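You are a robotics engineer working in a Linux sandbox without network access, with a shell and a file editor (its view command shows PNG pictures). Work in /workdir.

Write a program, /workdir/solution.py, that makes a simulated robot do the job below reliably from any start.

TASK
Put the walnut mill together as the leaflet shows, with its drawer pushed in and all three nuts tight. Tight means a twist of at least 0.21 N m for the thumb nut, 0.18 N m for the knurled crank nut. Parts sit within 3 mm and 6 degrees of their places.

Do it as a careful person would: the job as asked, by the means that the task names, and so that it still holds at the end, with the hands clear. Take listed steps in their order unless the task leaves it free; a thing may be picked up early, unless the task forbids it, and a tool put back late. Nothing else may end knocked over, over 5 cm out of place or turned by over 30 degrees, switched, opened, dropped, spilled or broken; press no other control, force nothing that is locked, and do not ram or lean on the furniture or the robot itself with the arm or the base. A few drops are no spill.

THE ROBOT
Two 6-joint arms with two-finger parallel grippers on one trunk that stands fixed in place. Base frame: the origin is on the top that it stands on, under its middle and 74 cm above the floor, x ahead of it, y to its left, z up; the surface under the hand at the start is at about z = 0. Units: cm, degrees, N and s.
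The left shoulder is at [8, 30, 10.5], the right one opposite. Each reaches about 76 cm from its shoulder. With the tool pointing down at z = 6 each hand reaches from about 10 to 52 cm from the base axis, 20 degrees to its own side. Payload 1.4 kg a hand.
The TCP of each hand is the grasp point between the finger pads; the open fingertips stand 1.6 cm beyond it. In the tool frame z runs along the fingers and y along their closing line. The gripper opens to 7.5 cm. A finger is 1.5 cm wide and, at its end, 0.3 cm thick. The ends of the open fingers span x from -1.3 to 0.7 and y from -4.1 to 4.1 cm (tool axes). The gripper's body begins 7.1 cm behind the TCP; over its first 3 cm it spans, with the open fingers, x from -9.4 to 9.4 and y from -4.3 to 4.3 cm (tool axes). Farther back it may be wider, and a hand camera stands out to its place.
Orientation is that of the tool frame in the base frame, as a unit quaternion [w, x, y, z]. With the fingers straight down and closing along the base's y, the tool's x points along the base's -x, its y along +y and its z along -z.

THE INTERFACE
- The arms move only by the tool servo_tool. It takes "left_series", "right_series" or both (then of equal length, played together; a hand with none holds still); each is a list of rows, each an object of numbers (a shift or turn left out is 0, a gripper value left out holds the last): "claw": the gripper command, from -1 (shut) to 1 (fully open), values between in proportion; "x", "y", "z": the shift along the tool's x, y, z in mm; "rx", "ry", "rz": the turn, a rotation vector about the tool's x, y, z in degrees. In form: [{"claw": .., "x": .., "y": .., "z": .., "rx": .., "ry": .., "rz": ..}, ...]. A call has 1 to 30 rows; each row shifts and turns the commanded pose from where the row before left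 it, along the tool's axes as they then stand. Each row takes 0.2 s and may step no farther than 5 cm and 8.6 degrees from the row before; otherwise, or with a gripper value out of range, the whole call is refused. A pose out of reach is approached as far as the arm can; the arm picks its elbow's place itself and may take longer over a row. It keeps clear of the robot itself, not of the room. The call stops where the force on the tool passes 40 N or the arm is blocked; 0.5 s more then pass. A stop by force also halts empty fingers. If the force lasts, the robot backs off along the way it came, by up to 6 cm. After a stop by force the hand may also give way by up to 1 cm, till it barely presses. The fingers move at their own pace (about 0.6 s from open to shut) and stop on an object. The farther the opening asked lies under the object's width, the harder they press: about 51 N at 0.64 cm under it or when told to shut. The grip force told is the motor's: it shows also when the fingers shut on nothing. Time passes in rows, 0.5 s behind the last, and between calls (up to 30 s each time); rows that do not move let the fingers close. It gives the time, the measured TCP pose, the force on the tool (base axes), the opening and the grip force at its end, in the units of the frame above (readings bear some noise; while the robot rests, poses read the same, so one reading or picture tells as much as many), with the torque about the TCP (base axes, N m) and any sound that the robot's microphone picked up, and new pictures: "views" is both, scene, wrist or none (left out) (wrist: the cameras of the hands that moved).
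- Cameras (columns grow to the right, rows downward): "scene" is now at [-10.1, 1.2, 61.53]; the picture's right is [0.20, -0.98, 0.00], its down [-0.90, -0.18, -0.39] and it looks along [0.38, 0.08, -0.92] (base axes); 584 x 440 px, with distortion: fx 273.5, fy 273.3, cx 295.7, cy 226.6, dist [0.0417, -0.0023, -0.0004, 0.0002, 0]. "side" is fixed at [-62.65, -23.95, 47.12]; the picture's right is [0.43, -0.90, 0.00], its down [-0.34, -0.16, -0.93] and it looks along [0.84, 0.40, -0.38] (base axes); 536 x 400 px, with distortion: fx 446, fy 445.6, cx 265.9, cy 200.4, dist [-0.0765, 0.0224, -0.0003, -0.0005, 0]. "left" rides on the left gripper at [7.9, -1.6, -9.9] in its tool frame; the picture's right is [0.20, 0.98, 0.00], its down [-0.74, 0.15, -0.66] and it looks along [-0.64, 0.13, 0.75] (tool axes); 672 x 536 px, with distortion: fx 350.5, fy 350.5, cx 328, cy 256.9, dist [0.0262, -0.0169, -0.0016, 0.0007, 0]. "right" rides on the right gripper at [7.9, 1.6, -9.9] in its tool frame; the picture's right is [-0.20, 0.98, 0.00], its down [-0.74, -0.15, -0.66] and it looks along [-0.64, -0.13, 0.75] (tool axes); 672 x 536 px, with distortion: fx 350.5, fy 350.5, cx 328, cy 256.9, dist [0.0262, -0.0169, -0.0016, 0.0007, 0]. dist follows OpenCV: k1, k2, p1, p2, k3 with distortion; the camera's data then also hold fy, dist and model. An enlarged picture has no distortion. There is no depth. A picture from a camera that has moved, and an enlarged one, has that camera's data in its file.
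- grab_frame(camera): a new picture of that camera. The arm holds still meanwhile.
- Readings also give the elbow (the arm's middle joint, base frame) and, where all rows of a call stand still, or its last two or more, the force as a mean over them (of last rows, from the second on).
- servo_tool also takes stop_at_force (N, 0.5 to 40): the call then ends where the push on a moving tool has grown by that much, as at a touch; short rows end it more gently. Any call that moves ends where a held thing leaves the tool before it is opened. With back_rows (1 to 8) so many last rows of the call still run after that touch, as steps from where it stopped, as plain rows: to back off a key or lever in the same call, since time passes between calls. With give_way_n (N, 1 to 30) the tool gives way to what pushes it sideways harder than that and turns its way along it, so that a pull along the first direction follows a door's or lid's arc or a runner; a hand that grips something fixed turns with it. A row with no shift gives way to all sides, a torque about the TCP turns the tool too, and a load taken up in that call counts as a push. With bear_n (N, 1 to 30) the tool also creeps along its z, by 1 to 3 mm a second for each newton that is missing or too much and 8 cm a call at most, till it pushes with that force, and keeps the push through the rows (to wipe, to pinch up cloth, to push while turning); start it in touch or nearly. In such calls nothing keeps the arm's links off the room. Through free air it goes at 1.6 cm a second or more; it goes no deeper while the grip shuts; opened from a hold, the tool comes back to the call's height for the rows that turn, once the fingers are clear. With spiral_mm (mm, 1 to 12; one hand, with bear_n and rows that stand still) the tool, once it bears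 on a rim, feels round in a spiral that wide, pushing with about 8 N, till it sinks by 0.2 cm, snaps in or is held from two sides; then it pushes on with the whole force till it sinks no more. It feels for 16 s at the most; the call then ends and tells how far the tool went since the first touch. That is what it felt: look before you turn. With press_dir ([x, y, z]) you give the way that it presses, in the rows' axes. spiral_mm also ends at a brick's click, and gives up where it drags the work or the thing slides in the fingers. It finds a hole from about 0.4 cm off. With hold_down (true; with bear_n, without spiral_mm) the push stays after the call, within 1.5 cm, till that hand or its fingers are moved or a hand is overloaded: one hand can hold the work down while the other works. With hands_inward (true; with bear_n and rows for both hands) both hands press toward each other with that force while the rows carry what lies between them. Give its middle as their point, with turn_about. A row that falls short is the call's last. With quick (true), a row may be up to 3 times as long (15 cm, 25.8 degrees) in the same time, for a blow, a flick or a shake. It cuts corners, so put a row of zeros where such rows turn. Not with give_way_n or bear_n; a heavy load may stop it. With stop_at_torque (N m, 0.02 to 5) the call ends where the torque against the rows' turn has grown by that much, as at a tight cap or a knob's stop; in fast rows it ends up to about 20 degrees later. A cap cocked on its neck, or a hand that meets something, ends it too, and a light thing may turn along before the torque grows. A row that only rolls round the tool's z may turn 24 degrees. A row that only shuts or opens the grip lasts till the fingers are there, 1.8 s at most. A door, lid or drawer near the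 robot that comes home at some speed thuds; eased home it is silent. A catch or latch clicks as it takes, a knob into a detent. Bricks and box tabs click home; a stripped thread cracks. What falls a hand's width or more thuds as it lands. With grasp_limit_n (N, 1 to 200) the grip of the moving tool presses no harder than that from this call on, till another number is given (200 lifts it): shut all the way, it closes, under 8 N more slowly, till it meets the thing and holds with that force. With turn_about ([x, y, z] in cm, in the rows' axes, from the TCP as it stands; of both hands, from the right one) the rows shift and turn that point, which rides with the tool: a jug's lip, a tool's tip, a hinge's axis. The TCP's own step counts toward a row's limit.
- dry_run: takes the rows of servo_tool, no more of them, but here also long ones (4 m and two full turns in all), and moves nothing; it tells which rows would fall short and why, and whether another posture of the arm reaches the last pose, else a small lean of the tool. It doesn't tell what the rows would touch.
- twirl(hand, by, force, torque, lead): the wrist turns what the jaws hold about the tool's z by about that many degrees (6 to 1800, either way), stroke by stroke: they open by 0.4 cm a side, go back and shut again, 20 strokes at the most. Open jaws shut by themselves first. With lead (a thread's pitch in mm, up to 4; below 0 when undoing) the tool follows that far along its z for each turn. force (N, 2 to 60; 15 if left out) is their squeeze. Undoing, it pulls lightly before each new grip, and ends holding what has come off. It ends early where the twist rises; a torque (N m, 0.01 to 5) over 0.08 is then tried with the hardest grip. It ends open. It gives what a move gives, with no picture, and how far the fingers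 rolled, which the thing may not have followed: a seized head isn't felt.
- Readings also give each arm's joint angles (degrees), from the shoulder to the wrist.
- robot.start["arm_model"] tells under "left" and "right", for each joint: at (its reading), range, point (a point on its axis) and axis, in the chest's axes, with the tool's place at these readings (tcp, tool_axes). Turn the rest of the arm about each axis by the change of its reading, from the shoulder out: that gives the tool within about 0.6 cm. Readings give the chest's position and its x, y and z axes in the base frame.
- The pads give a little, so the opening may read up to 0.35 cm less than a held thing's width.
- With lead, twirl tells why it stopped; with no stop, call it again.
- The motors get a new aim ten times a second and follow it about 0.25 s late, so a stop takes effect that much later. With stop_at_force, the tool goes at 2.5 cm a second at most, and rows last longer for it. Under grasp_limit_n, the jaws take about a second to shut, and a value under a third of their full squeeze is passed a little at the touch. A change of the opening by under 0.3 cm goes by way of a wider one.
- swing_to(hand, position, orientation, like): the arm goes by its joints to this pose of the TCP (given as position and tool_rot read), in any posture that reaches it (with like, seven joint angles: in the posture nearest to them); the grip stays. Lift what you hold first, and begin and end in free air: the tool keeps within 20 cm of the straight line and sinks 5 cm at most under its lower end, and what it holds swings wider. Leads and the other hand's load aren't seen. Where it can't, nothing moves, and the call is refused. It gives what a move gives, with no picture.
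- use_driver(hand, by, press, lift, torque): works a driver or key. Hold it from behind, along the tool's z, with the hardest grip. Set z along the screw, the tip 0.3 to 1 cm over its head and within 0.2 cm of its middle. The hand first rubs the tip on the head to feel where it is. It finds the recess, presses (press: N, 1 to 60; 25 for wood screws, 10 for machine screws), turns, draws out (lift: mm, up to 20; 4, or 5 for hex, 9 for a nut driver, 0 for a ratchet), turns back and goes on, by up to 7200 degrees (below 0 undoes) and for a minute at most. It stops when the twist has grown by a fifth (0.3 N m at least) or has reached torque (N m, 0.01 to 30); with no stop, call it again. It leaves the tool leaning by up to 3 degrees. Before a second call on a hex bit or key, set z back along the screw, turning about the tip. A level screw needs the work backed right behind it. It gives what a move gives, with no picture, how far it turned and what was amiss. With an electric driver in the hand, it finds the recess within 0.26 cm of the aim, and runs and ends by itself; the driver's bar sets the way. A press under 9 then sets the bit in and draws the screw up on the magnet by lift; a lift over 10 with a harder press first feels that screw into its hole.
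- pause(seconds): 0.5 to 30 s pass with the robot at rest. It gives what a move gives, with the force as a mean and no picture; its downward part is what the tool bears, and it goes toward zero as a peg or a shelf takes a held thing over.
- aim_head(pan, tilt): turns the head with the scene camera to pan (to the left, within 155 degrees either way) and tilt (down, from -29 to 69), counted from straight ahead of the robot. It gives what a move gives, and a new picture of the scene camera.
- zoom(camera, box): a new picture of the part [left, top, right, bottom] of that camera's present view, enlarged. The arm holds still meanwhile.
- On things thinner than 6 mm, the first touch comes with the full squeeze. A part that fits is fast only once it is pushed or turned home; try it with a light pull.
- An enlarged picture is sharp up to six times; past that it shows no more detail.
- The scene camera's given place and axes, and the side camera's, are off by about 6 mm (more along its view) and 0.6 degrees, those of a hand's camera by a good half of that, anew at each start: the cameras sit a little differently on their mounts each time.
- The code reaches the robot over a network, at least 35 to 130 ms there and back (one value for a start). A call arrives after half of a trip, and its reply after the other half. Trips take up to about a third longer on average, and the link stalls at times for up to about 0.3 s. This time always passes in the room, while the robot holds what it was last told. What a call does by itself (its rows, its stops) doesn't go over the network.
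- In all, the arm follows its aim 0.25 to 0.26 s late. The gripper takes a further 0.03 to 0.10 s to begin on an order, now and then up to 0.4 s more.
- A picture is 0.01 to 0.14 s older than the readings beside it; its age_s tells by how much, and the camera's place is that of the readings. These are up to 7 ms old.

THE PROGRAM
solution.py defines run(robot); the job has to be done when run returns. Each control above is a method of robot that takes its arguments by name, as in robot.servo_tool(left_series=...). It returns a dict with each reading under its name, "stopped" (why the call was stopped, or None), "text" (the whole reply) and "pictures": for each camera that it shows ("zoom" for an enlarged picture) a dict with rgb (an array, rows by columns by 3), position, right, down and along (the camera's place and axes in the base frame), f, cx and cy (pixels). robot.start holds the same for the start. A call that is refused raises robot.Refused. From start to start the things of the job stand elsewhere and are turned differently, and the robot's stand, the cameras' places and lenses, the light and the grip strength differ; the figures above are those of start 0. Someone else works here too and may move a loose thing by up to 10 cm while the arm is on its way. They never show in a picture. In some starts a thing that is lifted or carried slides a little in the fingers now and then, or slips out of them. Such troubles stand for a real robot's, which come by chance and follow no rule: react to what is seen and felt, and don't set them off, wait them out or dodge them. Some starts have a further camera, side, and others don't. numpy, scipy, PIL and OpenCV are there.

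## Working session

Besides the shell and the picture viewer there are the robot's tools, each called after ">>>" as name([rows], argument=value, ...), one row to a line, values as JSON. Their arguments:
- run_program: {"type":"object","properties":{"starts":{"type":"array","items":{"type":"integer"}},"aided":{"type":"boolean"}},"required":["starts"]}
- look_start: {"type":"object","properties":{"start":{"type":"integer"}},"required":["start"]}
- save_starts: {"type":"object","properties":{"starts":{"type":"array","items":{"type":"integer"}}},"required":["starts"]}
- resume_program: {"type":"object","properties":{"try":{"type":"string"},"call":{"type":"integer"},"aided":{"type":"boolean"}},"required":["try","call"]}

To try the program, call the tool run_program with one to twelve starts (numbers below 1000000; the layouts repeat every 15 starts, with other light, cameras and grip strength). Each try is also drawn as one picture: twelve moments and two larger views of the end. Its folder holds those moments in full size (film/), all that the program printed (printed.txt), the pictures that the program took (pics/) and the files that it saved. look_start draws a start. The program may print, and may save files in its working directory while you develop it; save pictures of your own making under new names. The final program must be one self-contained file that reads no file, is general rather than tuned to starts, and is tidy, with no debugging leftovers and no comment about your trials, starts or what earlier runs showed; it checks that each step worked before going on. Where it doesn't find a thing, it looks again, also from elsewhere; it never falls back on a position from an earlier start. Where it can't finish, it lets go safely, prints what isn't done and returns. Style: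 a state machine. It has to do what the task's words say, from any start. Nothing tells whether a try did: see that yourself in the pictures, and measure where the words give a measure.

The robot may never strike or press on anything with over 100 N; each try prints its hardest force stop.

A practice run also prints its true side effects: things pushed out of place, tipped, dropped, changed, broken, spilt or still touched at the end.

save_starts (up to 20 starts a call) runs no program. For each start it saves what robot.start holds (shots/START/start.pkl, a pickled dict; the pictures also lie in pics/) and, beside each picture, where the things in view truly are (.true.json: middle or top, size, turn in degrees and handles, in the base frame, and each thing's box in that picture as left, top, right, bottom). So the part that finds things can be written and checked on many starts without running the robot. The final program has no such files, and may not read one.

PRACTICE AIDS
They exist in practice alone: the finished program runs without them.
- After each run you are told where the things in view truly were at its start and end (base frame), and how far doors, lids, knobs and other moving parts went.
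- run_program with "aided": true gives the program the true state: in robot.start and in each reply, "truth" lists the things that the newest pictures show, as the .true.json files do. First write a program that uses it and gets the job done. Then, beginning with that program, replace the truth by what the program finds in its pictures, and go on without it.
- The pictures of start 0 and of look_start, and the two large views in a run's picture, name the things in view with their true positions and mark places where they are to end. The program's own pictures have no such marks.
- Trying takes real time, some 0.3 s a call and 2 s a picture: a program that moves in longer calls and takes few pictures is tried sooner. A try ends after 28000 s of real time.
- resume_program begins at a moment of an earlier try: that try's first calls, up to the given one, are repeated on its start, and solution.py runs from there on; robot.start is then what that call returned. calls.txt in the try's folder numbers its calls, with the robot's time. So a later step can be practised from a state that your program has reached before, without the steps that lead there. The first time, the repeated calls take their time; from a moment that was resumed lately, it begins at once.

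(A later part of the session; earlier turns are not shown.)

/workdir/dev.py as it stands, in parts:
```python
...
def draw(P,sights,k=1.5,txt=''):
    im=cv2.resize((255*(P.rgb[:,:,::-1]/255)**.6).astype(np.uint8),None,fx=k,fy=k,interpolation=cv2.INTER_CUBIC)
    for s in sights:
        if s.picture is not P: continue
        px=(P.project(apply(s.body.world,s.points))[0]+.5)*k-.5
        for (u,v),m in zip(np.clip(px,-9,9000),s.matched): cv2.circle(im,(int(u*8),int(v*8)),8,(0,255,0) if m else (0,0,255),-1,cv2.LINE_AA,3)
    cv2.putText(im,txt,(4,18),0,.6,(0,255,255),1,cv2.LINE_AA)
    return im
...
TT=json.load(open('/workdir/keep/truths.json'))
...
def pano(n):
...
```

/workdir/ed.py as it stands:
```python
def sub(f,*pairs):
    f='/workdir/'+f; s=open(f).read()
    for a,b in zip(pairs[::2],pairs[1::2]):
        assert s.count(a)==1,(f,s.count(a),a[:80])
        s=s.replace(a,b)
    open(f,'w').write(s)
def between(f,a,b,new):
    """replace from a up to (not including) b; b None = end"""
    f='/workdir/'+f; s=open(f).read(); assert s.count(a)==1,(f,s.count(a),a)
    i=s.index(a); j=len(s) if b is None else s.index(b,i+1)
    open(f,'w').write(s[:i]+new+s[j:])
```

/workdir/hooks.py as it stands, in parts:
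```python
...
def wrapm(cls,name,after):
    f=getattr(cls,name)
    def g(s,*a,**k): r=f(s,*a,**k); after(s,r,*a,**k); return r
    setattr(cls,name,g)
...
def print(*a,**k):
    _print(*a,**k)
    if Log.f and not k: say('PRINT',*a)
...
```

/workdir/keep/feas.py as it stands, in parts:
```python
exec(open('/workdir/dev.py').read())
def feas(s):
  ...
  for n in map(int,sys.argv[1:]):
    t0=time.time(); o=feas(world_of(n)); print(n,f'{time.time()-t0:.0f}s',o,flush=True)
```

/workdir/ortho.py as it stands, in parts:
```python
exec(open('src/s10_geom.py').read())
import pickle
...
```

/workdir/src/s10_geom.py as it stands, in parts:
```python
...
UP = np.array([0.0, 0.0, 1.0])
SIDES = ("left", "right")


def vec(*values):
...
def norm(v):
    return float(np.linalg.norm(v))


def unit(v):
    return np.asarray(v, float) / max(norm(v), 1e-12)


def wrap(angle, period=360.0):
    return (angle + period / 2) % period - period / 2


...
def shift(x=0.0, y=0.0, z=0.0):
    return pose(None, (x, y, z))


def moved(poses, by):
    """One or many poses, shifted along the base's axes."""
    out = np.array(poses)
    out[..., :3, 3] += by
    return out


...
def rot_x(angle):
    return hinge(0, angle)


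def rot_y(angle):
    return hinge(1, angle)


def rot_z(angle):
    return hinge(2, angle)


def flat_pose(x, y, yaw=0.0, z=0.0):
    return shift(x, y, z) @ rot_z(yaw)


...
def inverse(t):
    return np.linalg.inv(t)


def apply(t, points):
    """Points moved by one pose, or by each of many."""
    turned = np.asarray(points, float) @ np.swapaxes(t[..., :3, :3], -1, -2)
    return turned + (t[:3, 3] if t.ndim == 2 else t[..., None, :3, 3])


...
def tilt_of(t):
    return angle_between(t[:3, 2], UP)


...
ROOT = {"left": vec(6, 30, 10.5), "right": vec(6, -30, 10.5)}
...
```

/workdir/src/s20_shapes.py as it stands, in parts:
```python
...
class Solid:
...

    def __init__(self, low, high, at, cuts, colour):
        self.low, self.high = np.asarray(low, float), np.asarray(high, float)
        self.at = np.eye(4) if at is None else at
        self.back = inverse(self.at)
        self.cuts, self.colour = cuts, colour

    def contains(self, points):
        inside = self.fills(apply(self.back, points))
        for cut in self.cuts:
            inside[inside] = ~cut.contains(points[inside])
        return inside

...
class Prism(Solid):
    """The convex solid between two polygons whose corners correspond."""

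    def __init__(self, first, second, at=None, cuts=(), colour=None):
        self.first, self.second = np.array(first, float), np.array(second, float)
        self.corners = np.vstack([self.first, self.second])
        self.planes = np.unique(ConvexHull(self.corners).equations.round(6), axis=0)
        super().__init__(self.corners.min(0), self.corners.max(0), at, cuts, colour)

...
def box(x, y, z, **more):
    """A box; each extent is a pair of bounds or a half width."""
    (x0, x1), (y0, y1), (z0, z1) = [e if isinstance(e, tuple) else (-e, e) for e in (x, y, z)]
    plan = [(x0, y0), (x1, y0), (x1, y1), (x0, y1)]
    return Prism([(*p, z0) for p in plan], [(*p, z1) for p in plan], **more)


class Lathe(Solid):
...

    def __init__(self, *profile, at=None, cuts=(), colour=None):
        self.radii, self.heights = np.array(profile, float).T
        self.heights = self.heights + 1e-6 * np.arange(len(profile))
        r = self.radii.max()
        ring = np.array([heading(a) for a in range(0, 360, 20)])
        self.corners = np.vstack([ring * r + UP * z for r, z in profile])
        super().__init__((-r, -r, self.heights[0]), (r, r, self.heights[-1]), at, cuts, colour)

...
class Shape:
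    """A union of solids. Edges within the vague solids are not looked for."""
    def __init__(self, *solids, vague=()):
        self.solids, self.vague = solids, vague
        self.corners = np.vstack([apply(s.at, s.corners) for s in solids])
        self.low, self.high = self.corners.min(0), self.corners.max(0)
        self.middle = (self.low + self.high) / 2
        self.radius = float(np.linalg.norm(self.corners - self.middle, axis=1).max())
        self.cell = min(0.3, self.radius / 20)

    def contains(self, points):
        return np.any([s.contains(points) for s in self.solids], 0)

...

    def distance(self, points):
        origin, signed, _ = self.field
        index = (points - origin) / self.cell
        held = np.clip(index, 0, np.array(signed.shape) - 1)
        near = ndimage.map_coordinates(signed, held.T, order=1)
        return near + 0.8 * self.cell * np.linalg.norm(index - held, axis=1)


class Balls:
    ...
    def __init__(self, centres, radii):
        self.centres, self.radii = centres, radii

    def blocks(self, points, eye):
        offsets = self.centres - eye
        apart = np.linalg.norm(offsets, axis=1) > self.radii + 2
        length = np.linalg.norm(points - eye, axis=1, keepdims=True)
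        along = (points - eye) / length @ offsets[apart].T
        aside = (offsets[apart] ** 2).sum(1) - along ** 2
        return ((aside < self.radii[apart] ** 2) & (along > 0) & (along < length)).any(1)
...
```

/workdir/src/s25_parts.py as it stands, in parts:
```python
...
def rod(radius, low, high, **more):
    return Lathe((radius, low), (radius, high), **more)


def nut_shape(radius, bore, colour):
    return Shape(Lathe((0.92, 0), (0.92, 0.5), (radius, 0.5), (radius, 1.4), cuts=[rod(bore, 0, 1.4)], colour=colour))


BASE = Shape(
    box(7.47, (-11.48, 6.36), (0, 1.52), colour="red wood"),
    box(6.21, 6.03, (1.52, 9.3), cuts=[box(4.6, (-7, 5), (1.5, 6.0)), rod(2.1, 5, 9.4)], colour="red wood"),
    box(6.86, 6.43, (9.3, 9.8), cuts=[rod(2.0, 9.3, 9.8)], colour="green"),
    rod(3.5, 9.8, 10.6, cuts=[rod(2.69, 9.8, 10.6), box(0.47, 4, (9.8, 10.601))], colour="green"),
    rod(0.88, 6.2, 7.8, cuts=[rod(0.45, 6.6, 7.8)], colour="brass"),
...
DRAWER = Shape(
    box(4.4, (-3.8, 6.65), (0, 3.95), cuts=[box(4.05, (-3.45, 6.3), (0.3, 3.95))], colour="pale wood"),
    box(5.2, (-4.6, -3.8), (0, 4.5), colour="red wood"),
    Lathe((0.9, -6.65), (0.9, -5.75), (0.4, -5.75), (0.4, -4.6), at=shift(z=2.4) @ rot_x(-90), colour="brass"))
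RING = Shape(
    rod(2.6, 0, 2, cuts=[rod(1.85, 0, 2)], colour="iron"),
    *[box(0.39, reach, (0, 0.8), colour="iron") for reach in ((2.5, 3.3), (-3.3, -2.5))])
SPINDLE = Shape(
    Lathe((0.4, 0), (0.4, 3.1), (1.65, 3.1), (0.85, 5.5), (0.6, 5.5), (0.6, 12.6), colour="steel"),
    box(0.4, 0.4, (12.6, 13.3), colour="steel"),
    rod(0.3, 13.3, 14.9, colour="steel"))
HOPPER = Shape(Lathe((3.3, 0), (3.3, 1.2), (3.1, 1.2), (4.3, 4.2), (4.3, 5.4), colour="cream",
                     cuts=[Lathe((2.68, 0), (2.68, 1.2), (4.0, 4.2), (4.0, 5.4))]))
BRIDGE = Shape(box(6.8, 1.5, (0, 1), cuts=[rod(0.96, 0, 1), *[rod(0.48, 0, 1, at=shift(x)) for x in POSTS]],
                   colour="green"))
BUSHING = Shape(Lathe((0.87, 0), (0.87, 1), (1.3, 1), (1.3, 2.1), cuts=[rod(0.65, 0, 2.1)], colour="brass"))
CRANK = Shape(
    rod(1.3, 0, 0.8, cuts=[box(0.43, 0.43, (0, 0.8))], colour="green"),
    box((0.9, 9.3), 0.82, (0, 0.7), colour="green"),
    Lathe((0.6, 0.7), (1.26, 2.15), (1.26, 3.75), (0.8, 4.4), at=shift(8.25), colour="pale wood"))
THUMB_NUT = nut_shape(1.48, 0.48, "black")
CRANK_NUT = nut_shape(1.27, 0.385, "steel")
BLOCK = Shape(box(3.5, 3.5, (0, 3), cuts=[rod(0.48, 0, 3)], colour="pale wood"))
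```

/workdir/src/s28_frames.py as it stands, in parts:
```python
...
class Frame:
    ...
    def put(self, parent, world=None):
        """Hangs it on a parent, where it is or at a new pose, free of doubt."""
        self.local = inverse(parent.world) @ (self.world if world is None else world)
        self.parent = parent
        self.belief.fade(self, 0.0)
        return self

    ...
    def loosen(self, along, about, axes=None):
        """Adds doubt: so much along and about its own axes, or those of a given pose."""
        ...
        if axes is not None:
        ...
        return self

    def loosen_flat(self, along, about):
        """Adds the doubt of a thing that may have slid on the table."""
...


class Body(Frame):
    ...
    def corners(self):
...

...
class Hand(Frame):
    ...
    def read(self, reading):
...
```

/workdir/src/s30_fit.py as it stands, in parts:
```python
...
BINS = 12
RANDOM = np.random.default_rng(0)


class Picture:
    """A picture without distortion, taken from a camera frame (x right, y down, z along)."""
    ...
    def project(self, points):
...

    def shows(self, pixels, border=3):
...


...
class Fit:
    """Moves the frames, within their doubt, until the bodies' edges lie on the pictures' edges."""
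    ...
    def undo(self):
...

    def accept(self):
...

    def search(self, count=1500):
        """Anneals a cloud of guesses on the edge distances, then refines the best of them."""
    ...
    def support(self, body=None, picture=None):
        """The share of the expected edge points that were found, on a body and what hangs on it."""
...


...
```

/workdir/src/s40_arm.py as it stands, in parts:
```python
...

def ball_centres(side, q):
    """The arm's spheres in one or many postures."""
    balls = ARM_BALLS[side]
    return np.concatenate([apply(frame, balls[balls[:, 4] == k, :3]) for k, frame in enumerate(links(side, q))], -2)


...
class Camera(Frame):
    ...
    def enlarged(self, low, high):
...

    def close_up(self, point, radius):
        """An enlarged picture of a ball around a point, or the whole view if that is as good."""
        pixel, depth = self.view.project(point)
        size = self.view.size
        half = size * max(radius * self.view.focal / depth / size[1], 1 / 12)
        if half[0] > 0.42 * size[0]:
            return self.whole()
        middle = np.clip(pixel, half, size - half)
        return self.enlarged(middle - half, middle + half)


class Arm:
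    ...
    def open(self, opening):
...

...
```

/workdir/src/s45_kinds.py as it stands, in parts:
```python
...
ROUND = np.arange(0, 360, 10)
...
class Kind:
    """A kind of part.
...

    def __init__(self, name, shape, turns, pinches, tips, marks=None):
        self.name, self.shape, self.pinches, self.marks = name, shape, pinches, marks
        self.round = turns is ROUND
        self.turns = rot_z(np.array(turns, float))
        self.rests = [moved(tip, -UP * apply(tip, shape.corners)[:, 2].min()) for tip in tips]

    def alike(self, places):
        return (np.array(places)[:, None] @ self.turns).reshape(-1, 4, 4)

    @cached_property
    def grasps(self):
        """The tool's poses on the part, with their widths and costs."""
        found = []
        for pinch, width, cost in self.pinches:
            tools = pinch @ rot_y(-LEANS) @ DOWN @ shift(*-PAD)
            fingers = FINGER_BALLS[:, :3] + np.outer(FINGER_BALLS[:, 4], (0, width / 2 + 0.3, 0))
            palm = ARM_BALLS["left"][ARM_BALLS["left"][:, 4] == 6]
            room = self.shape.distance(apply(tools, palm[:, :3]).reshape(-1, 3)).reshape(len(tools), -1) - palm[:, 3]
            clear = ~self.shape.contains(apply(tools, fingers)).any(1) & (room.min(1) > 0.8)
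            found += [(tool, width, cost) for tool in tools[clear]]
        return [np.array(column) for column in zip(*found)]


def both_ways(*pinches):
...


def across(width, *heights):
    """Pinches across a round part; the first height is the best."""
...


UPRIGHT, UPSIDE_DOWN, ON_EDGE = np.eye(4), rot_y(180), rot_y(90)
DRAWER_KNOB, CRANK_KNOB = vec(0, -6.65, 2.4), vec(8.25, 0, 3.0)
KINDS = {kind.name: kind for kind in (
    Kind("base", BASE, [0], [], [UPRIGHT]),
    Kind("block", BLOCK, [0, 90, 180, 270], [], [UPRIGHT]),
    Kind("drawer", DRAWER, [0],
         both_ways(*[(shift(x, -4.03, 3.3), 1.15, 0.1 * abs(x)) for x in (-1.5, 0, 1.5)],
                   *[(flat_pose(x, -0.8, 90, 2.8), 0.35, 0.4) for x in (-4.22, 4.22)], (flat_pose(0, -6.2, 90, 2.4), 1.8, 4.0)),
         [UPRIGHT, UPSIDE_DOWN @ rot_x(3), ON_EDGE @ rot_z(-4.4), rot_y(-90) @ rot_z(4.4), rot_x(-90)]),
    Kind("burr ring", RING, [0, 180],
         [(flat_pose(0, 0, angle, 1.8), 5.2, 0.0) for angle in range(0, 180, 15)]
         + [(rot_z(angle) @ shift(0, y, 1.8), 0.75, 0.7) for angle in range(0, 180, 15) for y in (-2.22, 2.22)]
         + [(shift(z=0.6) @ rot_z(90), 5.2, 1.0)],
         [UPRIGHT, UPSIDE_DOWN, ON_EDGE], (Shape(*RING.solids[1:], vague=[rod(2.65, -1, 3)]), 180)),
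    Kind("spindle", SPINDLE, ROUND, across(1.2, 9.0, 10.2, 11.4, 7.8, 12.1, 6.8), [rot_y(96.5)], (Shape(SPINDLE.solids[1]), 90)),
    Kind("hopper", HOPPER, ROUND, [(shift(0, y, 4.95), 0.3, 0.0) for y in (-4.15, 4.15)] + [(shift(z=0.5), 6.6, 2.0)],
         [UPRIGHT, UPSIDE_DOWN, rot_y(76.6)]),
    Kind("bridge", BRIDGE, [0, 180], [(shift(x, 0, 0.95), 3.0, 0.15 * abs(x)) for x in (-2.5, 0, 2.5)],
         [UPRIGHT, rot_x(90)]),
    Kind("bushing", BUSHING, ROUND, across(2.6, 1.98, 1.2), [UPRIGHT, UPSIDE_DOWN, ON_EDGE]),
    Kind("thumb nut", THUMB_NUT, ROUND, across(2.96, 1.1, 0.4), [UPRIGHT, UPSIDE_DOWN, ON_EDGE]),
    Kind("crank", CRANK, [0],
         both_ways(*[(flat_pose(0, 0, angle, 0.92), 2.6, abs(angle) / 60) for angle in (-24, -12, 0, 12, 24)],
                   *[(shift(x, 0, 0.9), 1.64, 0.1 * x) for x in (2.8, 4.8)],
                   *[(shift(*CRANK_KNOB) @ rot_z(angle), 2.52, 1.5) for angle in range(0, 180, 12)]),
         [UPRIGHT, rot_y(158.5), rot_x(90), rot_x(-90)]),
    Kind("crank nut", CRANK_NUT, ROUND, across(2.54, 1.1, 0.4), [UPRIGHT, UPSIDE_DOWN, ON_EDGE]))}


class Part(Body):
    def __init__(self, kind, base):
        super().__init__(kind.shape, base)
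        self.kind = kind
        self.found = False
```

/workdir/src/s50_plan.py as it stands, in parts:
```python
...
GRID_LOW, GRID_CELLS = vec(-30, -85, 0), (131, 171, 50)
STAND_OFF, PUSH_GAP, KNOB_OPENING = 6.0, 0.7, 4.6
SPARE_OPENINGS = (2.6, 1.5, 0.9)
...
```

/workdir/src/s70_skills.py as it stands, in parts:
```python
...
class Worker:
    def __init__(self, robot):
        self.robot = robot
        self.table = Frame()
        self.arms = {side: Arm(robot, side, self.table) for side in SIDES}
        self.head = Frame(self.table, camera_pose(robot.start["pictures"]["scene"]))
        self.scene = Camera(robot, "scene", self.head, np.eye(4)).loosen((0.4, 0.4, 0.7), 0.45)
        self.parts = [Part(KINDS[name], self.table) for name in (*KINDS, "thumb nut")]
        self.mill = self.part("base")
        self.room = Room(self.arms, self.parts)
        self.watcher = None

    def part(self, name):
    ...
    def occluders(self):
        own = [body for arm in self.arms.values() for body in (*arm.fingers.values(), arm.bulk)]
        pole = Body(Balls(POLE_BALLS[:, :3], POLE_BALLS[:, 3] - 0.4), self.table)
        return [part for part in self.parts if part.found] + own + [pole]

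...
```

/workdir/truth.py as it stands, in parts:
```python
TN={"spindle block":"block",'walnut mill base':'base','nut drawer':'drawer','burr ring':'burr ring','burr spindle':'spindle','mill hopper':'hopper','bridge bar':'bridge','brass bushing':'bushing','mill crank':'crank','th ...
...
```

```bash
cd /workdir; cp -r src bak/src_d; cat > /tmp/e.py <<'E'
from ed import *
import re
f='/workdir/src/s25_parts.py'; s=open(f).read()
s=re.sub(r',\s*colour=("[a-z ]+"|colour)','',s).replace('def nut_shape(radius, bore, colour)','def nut_shape(radius, bore)').replace('0.48, "black")','0.48)').replace('0.385, "steel")','0.385)')
s+='''LEAFLET = Shape(Prism(*[[(x, 0, 0), (x, 15.1, 26.5), (x, 19, 0)] for x in (-21, 21)]), vague=[box(22, (15.3, 20), 27)])
'''
open(f,'w').write(s)
sub('src/s20_shapes.py','at, cuts, colour):','at, cuts):','self.cuts, self.colour = cuts, colour','self.cuts = cuts',
 'second, at=None, cuts=(), colour=None)','second, at=None, cuts=())','self.corners.max(0), at, cuts, colour)','self.corners.max(0), at, cuts)',
 '*profile, at=None, cuts=(), colour=None)','*profile, at=None, cuts=())','self.heights[-1]), at, cuts, colour)','self.heights[-1]), at, cuts)',
 '''        self.corners = np.vstack([apply(s.at, s.corners) for s in solids])
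''','''        self.lumps = [apply(s.at, s.corners) for s in solids]
        self.corners = np.vstack(self.lumps)
''',
 '''    def distance(self, points):
        origin, signed''','''    @cached_property
    def core(self):
        """Points strewn through the inside."""
        points = RANDOM.uniform(self.low, self.high, (4000, 3))
        return points[self.contains(points)][:400]

    def distance(self, points):
        origin, signed''',
 '''        self.centres, self.radii = centres, radii

''','''        self.centres, self.radii = centres, radii

    @property
    def lumps(self):
        around = np.array([unit(v) for v in product((-1, 0, 1), repeat=3)])
        return self.centres[:, None] + self.radii[:, None, None] * around

''')
sub('src/s30_fit.py','RANDOM = np.random.default_rng(0)\n','')
sub('src/s10_geom.py','SIDES = ("left", "right")\n','SIDES = ("left", "right")\nRANDOM = np.random.default_rng(0)\n')
sub('src/s40_arm.py','''    def close_up(self, point, radius):''','''    def panorama(self):
        """The whole view at three times its size, pieced together from enlarged pictures."""
        whole = self.whole()
        out = Picture(cv2.resize(whole.rgb, None, fx=3, fy=3), 3 * whole.focal, 3 * whole.centre + 1, self)
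        out.masked = cv2.resize(whole.masked, None, fx=3, fy=3)
        for cell in np.array(list(product(range(3), repeat=2))):
            tile = self.enlarged(whole.size * cell / 3 - 3, whole.size * (cell + 1) / 3 + 3)
            scale = out.focal / tile.focal
            warp = np.c_[scale * np.eye(2), out.centre - scale * tile.centre]
            rgb = cv2.warpAffine(tile.rgb, warp, out.size, flags=cv2.INTER_CUBIC, borderMode=cv2.BORDER_REPLICATE)
            inside = cv2.warpAffine(1 - tile.masked, warp, out.size, flags=cv2.INTER_NEAREST) > 0
            gain = np.median((out.rgb[inside] + 1.0) / (rgb[inside] + 1.0), 0)
            out.rgb[inside], out.masked[inside] = np.minimum(rgb[inside] * gain, 255), 0
        return out

    def close_up(self, point, radius):''',
'''

def ball_centres''','''MOUNTS = Shape(*[box(3.8, 10.2, (0, 0.5), at=shift(*root[:2])) for root in ROOT.values()])


def ball_centres''')
between('src/s45_kinds.py','KINDS = {kind.name','\n\nclass Part','''KINDS = {kind.name: kind for kind in (
    Kind("base", BASE, "green mahogany", [0], [], [UPRIGHT]),
    Kind("leaflet", LEAFLET, "paper", [0], [], [UPRIGHT]),
    Kind("drawer", DRAWER, "pine mahogany", [0],
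         both_ways(*[(shift(x, -4.03, 3.3), 1.15, 0.1 * abs(x)) for x in (-1.5, 0, 1.5)],
                   *[(flat_pose(x, -0.8, 90, 2.8), 0.35, 0.4) for x in (-4.22, 4.22)], (flat_pose(0, -6.2, 90, 2.4), 1.8, 4.0)),
         [UPRIGHT, UPSIDE_DOWN @ rot_x(3), ON_EDGE @ rot_z(-4.4), rot_y(-90) @ rot_z(4.4), rot_x(-90)]),
    Kind("block", BLOCK, "pine", [0, 90, 180, 270], [], [UPRIGHT]),
    Kind("bridge", BRIDGE, "green", [0, 180], [(shift(x, 0, 0.95), 3.0, 0.15 * abs(x)) for x in (-4.2, -2.5, 0, 2.5, 4.2)],
         [UPRIGHT, rot_x(90)]),
    Kind("crank", CRANK, "green pine", [0],
         both_ways(*[(flat_pose(0, 0, angle, 0.92), 2.6, abs(angle) / 60) for angle in (-24, -12, 0, 12, 24)],
                   *[(shift(x, 0, 0.9), 1.64, 0.1 * x) for x in (2.8, 4.8)],
                   *[(shift(*CRANK_KNOB) @ rot_z(angle), 2.52, 1.5) for angle in range(0, 180, 12)]),
         [UPRIGHT, rot_y(158.5), rot_x(90), rot_x(-90)]),
    Kind("hopper", HOPPER, "cream", ROUND,
         [(shift(0, y, 4.95), 0.3, 0.0) for y in (-4.15, 4.15)] + [(shift(z=0.5), 6.6, 2.0)],
         [UPRIGHT, UPSIDE_DOWN, rot_y(76.6)]),
    Kind("spindle", SPINDLE, "steel", ROUND, across(1.2, 9.0, 10.2, 11.4, 7.8, 12.1, 6.8), [rot_y(96.5)],
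         (Shape(SPINDLE.solids[1]), 90)),
    Kind("burr ring", RING, "steel", [0, 180],
         [(flat_pose(0, 0, angle, 1.8), 5.2, 0.0) for angle in range(0, 180, 15)]
         + [(rot_z(angle) @ shift(0, y, 1.8), 0.75, 0.7) for angle in range(0, 180, 15) for y in (-2.22, 2.22)]
         + [(shift(z=0.6) @ rot_z(90), 5.2, 1.0)],
         [UPRIGHT, UPSIDE_DOWN, ON_EDGE], (Shape(*RING.solids[1:], vague=[rod(2.65, -1, 3)]), 180)),
    Kind("bushing", BUSHING, "brass", ROUND, across(2.6, 1.98, 1.2), [UPRIGHT, UPSIDE_DOWN, ON_EDGE]),
    Kind("thumb nut", THUMB_NUT, "black", ROUND, across(2.96, 1.1, 0.4), [UPRIGHT, UPSIDE_DOWN, ON_EDGE]),
    Kind("crank nut", CRANK_NUT, "steel", ROUND, across(2.54, 1.1, 0.4), [UPRIGHT, UPSIDE_DOWN, ON_EDGE]))}
''')
sub('src/s45_kinds.py','def __init__(self, name, shape, turns,','def __init__(self, name, shape, colours, turns,','        self.round = turns is ROUND\n','        self.colours, self.round = colours.split(), turns is ROUND\n',
'''    def alike(self, places):''','''    def lying(self, rest, step):
        """One way of lying at all the turns that differ, with the middle over the origin."""
        period = 360 / len(self.turns) if abs(rest[2, 2]) > 0.99 else 360
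        return rot_z(np.arange(0, period, step)) @ moved(rest, apply(rest, self.shape.middle) * (-1, -1, 0))

    def alike(self, places):''')
E
PYTHONPATH=. python3 /tmp/e.py
cat > src/s60_find.py <<'E'


# ----------------------------------------------------------------------------
# Finding the parts, and whatever else stands on the table.
# ----------------------------------------------------------------------------

# Brightness, redness and blueness against the table's, as logarithms: their middles and their half ranges.
COLOURS = {
    "bare table": ((0, 0, 0), (0.13, 0.035, 0.05)), "table": ((-0.15, 0.01, -0.01), (0.8, 0.07, 0.085)),
    "green": ((-0.7, -0.32, -0.02), (0.9, 0.24, 0.16)), "mahogany": ((-0.9, 0.32, -0.12), (1.0, 0.2, 0.25)),
    "pine": ((-0.35, 0.2, -0.26), (0.9, 0.12, 0.2)), "brass": ((-0.6, 0.22, -0.7), (1.1, 0.2, 0.42)),
    "steel": ((-0.3, -0.03, 0.09), (0.9, 0.07, 0.14)), "black": ((-1.3, -0.04, 0.14), (0.8, 0.09, 0.18)),
    "cream": ((-0.25, 0.01, -0.04), (0.8, 0.07, 0.1)), "paper": ((0.1, -0.02, 0.1), (0.7, 0.07, 0.09))}
FOUND = 0.5


def hull_of(points):
    """The ground cells within the convex hull of some points."""
    inside = np.zeros(GRID_CELLS[:2], np.uint8)
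    cv2.fillConvexPoly(inside, cv2.convexHull(np.round(points - GRID_LOW)[:, 1::-1].astype(np.int32)), 1)
    return inside > 0


class Scan:
    """A picture sorted by colour against the table, whose own colour is taken from some points on it."""

    def __init__(self, picture, table_points, known):
        self.picture, self.known = picture, list(known)
        self.covered = picture.masked[::2, ::2].copy()
        for body in known:
            self.cover(body)
        tints = np.log(cv2.pyrDown(picture.rgb.astype(np.float32)) + 8) @ np.float32([[0, 1, 0], [1, -1, -1], [0, 0, 1]])
        shown = table_points[self.sees(table_points)]
        table = usual = np.median(self.at(tints, shown) if len(shown) > 20 else tints.reshape(-1, 3), 0)
        coarse = cv2.resize(tints, (146, 110), interpolation=cv2.INTER_AREA)
        for _ in range(3):
            weight = np.exp(-0.5 * (((coarse - table) / (0.4, 0.025, 0.03)) ** 2).sum(2, keepdims=True))
            sums = cv2.GaussianBlur(np.dstack([weight * coarse, weight]), (0, 0), 6)
            table = (sums[..., :3] + 0.02 * usual) / (sums[..., 3:] + 0.02)
        self.tints = tints - cv2.resize(table.astype(np.float32), tints.shape[1::-1])

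    def cover(self, body):
        for lump in body.shape.lumps:
            pixels, depth = self.picture.project(apply(body.world, lump))
            if depth.min() > 1:
                outline = cv2.convexHull(np.clip(pixels / 2, -9000, 9000).astype(np.int32))
                cv2.fillConvexPoly(self.covered, outline, 1)
                cv2.polylines(self.covered, [outline], True, 1, 4)

    def at(self, image, points):
        column, row = np.moveaxis(np.clip(self.picture.project(points)[0], 0, self.picture.size - 2) / 2 + 0.5, -1, 0)
        return image[row.astype(int), column.astype(int)]

    def sees(self, points):
        return self.picture.shows(self.picture.project(points)[0]) & (self.at(self.covered, points) == 0)

    def coloured(self, *names):
        return np.any([(((self.tints - np.float32(middle)) / np.float32(span)) ** 2).sum(2) < 1
                       for middle, span in map(COLOURS.get, names)], 0) & (self.covered == 0)

    def open_table(self):
        """The ground cells that show wide stretches of the table."""
        pieces = ndimage.label(ndimage.binary_opening(self.sees(GROUND) & self.at(self.coloured("table"), GROUND)))[0]
        return (pieces > 0) & (np.bincount(pieces.ravel())[pieces] > 150)

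    def clutter(self, top):
        """How high the unknown things on the table top may be."""
        table, seen = self.coloured("table"), self.sees(GROUND)
        feet = ndimage.binary_opening(top & seen & ~self.at(table, GROUND), np.ones((3, 3)))
        feet = ndimage.binary_dilation(feet, iterations=3, mask=~seen)
        columns = GROUND[feet][:, None] + np.outer(np.arange(1, 20), UP)
        heights = np.zeros(feet.shape)
        heights[feet] = 1 + np.cumprod(ndimage.uniform_filter1d(1.0 * self.at(table, columns), 7) < 0.9, 1).sum(1)
        return heights

    def guesses(self, kind, rest, spots, likeness):
        """The poses in which a part, lying in one way, best fills a patch of its colours."""
        poses = kind.lying(rest, 10)
        core = apply(poses[0], kind.shape.core)
        around = RANDOM.uniform(core.min(0) - 2, core.max(0) + 2, (600, 3)) * (1, 1, 0)
        around = around[abs(cdist(around[:, :2], core[:, :2]).min(1) - 1.0 - 0.05 * kind.shape.radius) < 0.3][:24]
        samples = apply(poses @ inverse(poses[0]), np.vstack([core[:40], around]))
        spots = spots[self.at(likeness, spots + UP * core[:, 2].mean()) > 0.3]
        spots = spots[self.at(likeness, spots[:, None] + core[:12] * (0.5, 0.5, 1)).max(1) > 0.6]
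        values = (self.at(likeness, spots[:, None] + points) for points in samples)
        merit = np.array([v[:, :40].mean(1) - 0.7 * v[:, 40:].mean(1) for v in values])
        for _ in range(6):
            if merit.max(initial=0) < 0.25:
                return
            k, spot = np.unravel_index(merit.argmax(), merit.shape)
            yield moved(poses[k], spots[spot])
            similar = abs(wrap(np.arange(len(poses)) - k, len(poses))) < 5
            merit[np.ix_(similar, np.linalg.norm(spots - spots[spot], axis=1) < 1 + 0.4 * kind.shape.radius)] = 0

    def find(self, part, top):
        """The best fit of a part anywhere on the table top, or None."""
        kind = part.kind
        own = self.coloured(*kind.colours) & ~self.coloured("bare table")
        likeness = cv2.GaussianBlur(np.float32(own + 0.35 * self.covered), (0, 0), 1.0)
        step = float(np.clip((kind.shape.high - kind.shape.low).min() / 8, 0.5, 2))
        cells = np.mgrid[:GRID_CELLS[0] - 1:step, :GRID_CELLS[1] - 1:step, :1].reshape(3, -1)
        spots = cells.T[top[tuple(cells[:2].round().astype(int))]] + GRID_LOW
        best, least = None, FOUND
        for rest in kind.rests:
            for guess in self.guesses(kind, rest, spots, likeness):
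                part.put(part.parent, guess).loosen_flat(0.4 + 0.07 * kind.shape.radius, 8)
                part.loosen(0.03, 0.2 + 1.5 * (tilt_of(rest) > 1), shift(*part.middle))
                fit = Fit([(self.picture, part)], self.known).search(600)
                core = apply(part.world, kind.shape.core)
                seen = self.sees(core)
                fit.undo()
                if fit.support() > least and seen.mean() > 0.4 and self.at(own, core[seen]).mean() > 0.5:
                    best, least = fit, fit.support()
            least += 0.04
        return best
E
cat > /tmp/e.py <<'E'
from ed import *
sub('src/s50_plan.py','STAND_OFF, PUSH_GAP,','GROUND = np.moveaxis(np.indices((*GRID_CELLS[:2], 1)), 0, -1)[:, :, 0] + GRID_LOW\nSTAND_OFF, PUSH_GAP,')
sub('src/s70_skills.py','''self.parts = [Part(KINDS[name], self.table) for name in (*KINDS, "thumb nut")]''','''self.parts = [Part(kind, self.table) for kind in KINDS.values() for _ in range(1 + (kind.name == "thumb nut"))]''',
'own + [pole]','own + [pole, Body(MOUNTS, self.table)]')
E
PYTHONPATH=. python3 /tmp/e.py
cat > /tmp/f.py <<'E'
exec(open('/workdir/dev.py').read())
cv2.setNumThreads(1)
S=[]; wrapm(Fit,'search',lambda s,r,*a: S.append(s.support()))
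for n in map(int,sys.argv[1:]):
    s,P=pano(n); t0=time.time()
    sc=Scan(P,GROUND[40:75,65:105].reshape(-1,3),s.occluders); tab=sc.open_table(); top=hull_of(GROUND[tab]); o=[]; sights=[]
    for p in s.parts:
        t1=time.time(); S.clear(); F=sc.find(p,top)
        if F: F.accept(); p.found=True; sc.known.append(p); sc.cover(p); sights+=F.sights
        T=[norm(t['centre']-p.middle) for t in TT[n] if TN.get(t['name'],t['name'])==p.kind.name]
        o.append(f"{p.kind.name[:7]}:"+(f"{F.support():.2f} e{min(T,default=-1):.1f}"+(f" T{tilt_of(p.world):.0f}" if tilt_of(p.world)>5 else '') if F else f'NONE({max(S,default=0):.2f})')+f' {len(S)}/{time.time()-t1:.0f}s')
    print(n,f'{time.time()-t0:.0f}s',' | '.join(o),flush=True)
    H=sc.clutter(top); px=P.project(GROUND)[0].astype(np.float32); a=cv2.remap(P.rgb[...,::-1],px,None,cv2.INTER_LINEAR)
    a[~top]//=3; a[H>0]=np.c_[0*H[H>0],255-H[H>0]*12,255+0*H[H>0]]; a[top&~sc.sees(GROUND)&(H==0),0]=200
    cv2.imwrite(f'/tmp/o{n}.png',cv2.resize(a[::-1,::-1],None,fx=3,fy=3,interpolation=0)); cv2.imwrite(f'/tmp/d{n}.jpg',draw(P,sights,1))
E
export OMP_NUM_THREADS=1; (timeout 280 python3 /tmp/f.py 0 1 2 3 4 5 > /tmp/f1 2>&1 &  timeout 280 python3 /tmp/f.py 6 7 8 10 13 14 > /tmp/f2 2>&1; wait); cat /tmp/f1 /tmp/f2
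```

```text
0 8s base:0.79 e0.9 6/1s | leaflet:0.96 e1.3 6/0s | drawer:0.76 e1.2 30/2s | block:0.94 e0.5 6/0s | bridge:0.87 e0.3 12/0s | crank:0.96 e0.5 24/1s | hopper:0.89 e0.8 18/1s | spindle:0.69 e0.3 T97 6/0s | burr ri:0.68 e0.8 18/1s | bushing:0.92 e0.5 15/0s | thumb n:0.84 e0.6 18/0s | thumb n:0.81 e0.5 18/0s | crank n:0.79 e0.7 18/1s
1 9s base:0.78 e0.5 6/1s | leaflet:0.97 e1.3 6/0s | drawer:0.76 e0.8 30/3s | block:0.93 e1.3 6/0s | bridge:0.95 e1.1 12/0s | crank:0.90 e1.0 24/1s | hopper:0.85 e0.9 18/1s | spindle:0.66 e1.0 T96 6/1s | burr ri:0.73 e0.7 18/1s | bushing:0.90 e1.0 10/0s | thumb n:0.78 e0.8 18/0s | thumb n:0.73 e68.8 18/0s | crank n:NONE(0.53) 18/1s
2 9s base:0.72 e4.6 6/1s | leaflet:0.97 e0.4 6/0s | drawer:0.90 e0.8 30/3s | block:0.93 e1.2 6/0s | bridge:0.96 e1.8 12/0s | crank:0.92 e1.8 24/1s | hopper:0.88 e1.2 18/1s | spindle:NONE(0.51) 6/0s | burr ri:0.84 e1.3 18/1s | bushing:0.94 e1.5 14/0s | thumb n:0.80 e1.6 18/0s | thumb n:0.74 e1.9 18/0s | crank n:0.84 e1.6 18/1s
3 9s base:0.73 e0.3 6/1s | leaflet:0.62 e6.2 6/0s | drawer:0.84 e0.4 30/3s | block:0.95 e1.2 6/0s | bridge:0.97 e1.4 11/0s | crank:0.87 e1.4 24/1s | hopper:0.85 e1.3 18/1s | spindle:0.65 e1.4 T98 6/0s | burr ri:0.73 e1.2 18/1s | bushing:0.93 e1.7 13/0s | thumb n:0.86 e1.7 18/0s | thumb n:0.70 e2.1 18/0s | crank n:0.73 e1.6 18/1s
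4 9s base:0.81 e0.3 6/1s | leaflet:0.95 e0.6 6/0s | drawer:0.77 e0.4 T178 30/3s | block:0.94 e0.6 6/0s | bridge:0.96 e0.7 12/0s | crank:0.83 e0.5 24/1s | hopper:0.86 e1.1 18/1s | spindle:0.72 e1.2 T90 6/0s | burr ri:0.65 e0.9 18/1s | bushing:0.93 e0.9 13/0s | thumb n:0.77 e0.8 18/0s | thumb n:0.73 e0.9 15/0s | crank n:NONE(0.49) 18/1s
5 11s base:0.77 e0.6 6/1s | leaflet:0.96 e1.2 6/0s | drawer:0.81 e1.2 30/4s | block:0.93 e1.0 6/0s | bridge:0.94 e1.0 12/0s | crank:0.83 e0.9 24/2s | hopper:0.86 e1.2 18/1s | spindle:0.80 e1.3 T97 6/1s | burr ri:0.67 e1.2 18/1s | bushing:0.84 e1.2 14/0s | thumb n:0.85 e1.0 12/0s | thumb n:0.76 e1.0 9/0s | crank n:0.70 e1.1 18/1s
6 15s base:0.61 e4.6 6/1s | leaflet:NONE(0.42) 6/0s | drawer:0.56 e1.8 T173 30/4s | block:0.96 e1.1 6/0s | bridge:0.94 e0.8 12/0s | crank:0.89 e0.8 24/2s | hopper:0.86 e1.9 18/1s | spindle:0.61 e14.0 T95 6/2s | burr ri:0.82 e2.6 18/3s | bushing:0.81 e2.7 18/0s | thumb n:0.88 e1.7 18/0s | thumb n:0.65 e1.9 18/0s | crank n:0.77 e1.6 18/2s
7 8s base:0.76 e0.5 6/1s | leaflet:0.96 e0.6 6/0s | drawer:0.85 e1.0 30/2s | block:0.93 e0.7 6/0s | bridge:0.77 e1.1 12/0s | crank:0.90 e1.0 24/1s | hopper:0.85 e0.9 18/1s | spindle:0.77 e1.1 T97 6/1s | burr ri:0.76 e1.1 18/1s | bushing:0.82 e1.0 14/0s | thumb n:0.86 e1.3 18/0s | thumb n:0.85 e1.1 18/0s | crank n:NONE(0.49) 18/1s
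8 7s base:0.63 e4.7 6/1s | leaflet:0.86 e9.6 6/0s | drawer:0.96 e0.2 30/2s | block:0.93 e0.4 6/0s | bridge:0.95 e0.4 12/0s | crank:0.87 e0.6 24/1s | hopper:NONE(0.63) 18/1s | spindle:NONE(0.44) 6/0s | burr ri:NONE(0.86) 18/1s | bushing:0.87 e0.2 13/0s | thumb n:0.73 e0.3 17/0s | thumb n:NONE(0.64) 16/0s | crank n:0.67 e0.2 18/0s
10 10s base:0.77 e1.1 6/1s | leaflet:NONE(0.44) 6/0s | drawer:0.86 e1.4 30/2s | block:0.93 e1.0 6/0s | bridge:0.95 e0.8 12/0s | crank:0.86 e0.9 24/1s | hopper:0.87 e1.5 18/1s | spindle:0.57 e16.0 T97 6/1s | burr ri:0.67 e1.8 18/2s | bushing:0.85 e2.0 18/0s | thumb n:0.76 e1.5 18/0s | thumb n:0.72 e1.8 18/0s | crank n:0.76 e1.6 18/1s
13 11s base:0.73 e4.6 6/1s | leaflet:0.68 e11.6 6/0s | drawer:0.87 e1.6 30/4s | block:0.91 e1.3 6/0s | bridge:0.94 e2.2 12/0s | crank:NONE(0.48) 24/1s | hopper:0.53 e1.8 18/1s | spindle:0.88 e1.7 T96 6/1s | burr ri:0.82 e1.6 18/1s | bushing:0.93 e1.8 17/0s | thumb n:0.73 e1.7 18/0s | thumb n:0.56 e1.8 18/0s | crank n:NONE(0.49) 18/1s
14 8s base:0.80 e0.5 6/1s | leaflet:0.60 e-1.0 6/0s | drawer:NONE(0.48) 30/2s | block:0.94 e0.4 6/0s | bridge:0.94 e0.6 12/0s | crank:0.87 e0.6 24/1s | hopper:0.89 e1.0 18/1s | spindle:NONE(0.55) 6/0s | burr ri:NONE(0.81) 18/1s | bushing:0.72 e11.7 T97 18/0s | thumb n:0.76 e0.9 18/0s | thumb n:NONE(0.52) 18/0s | crank n:0.85 e0.6 18/1s
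```

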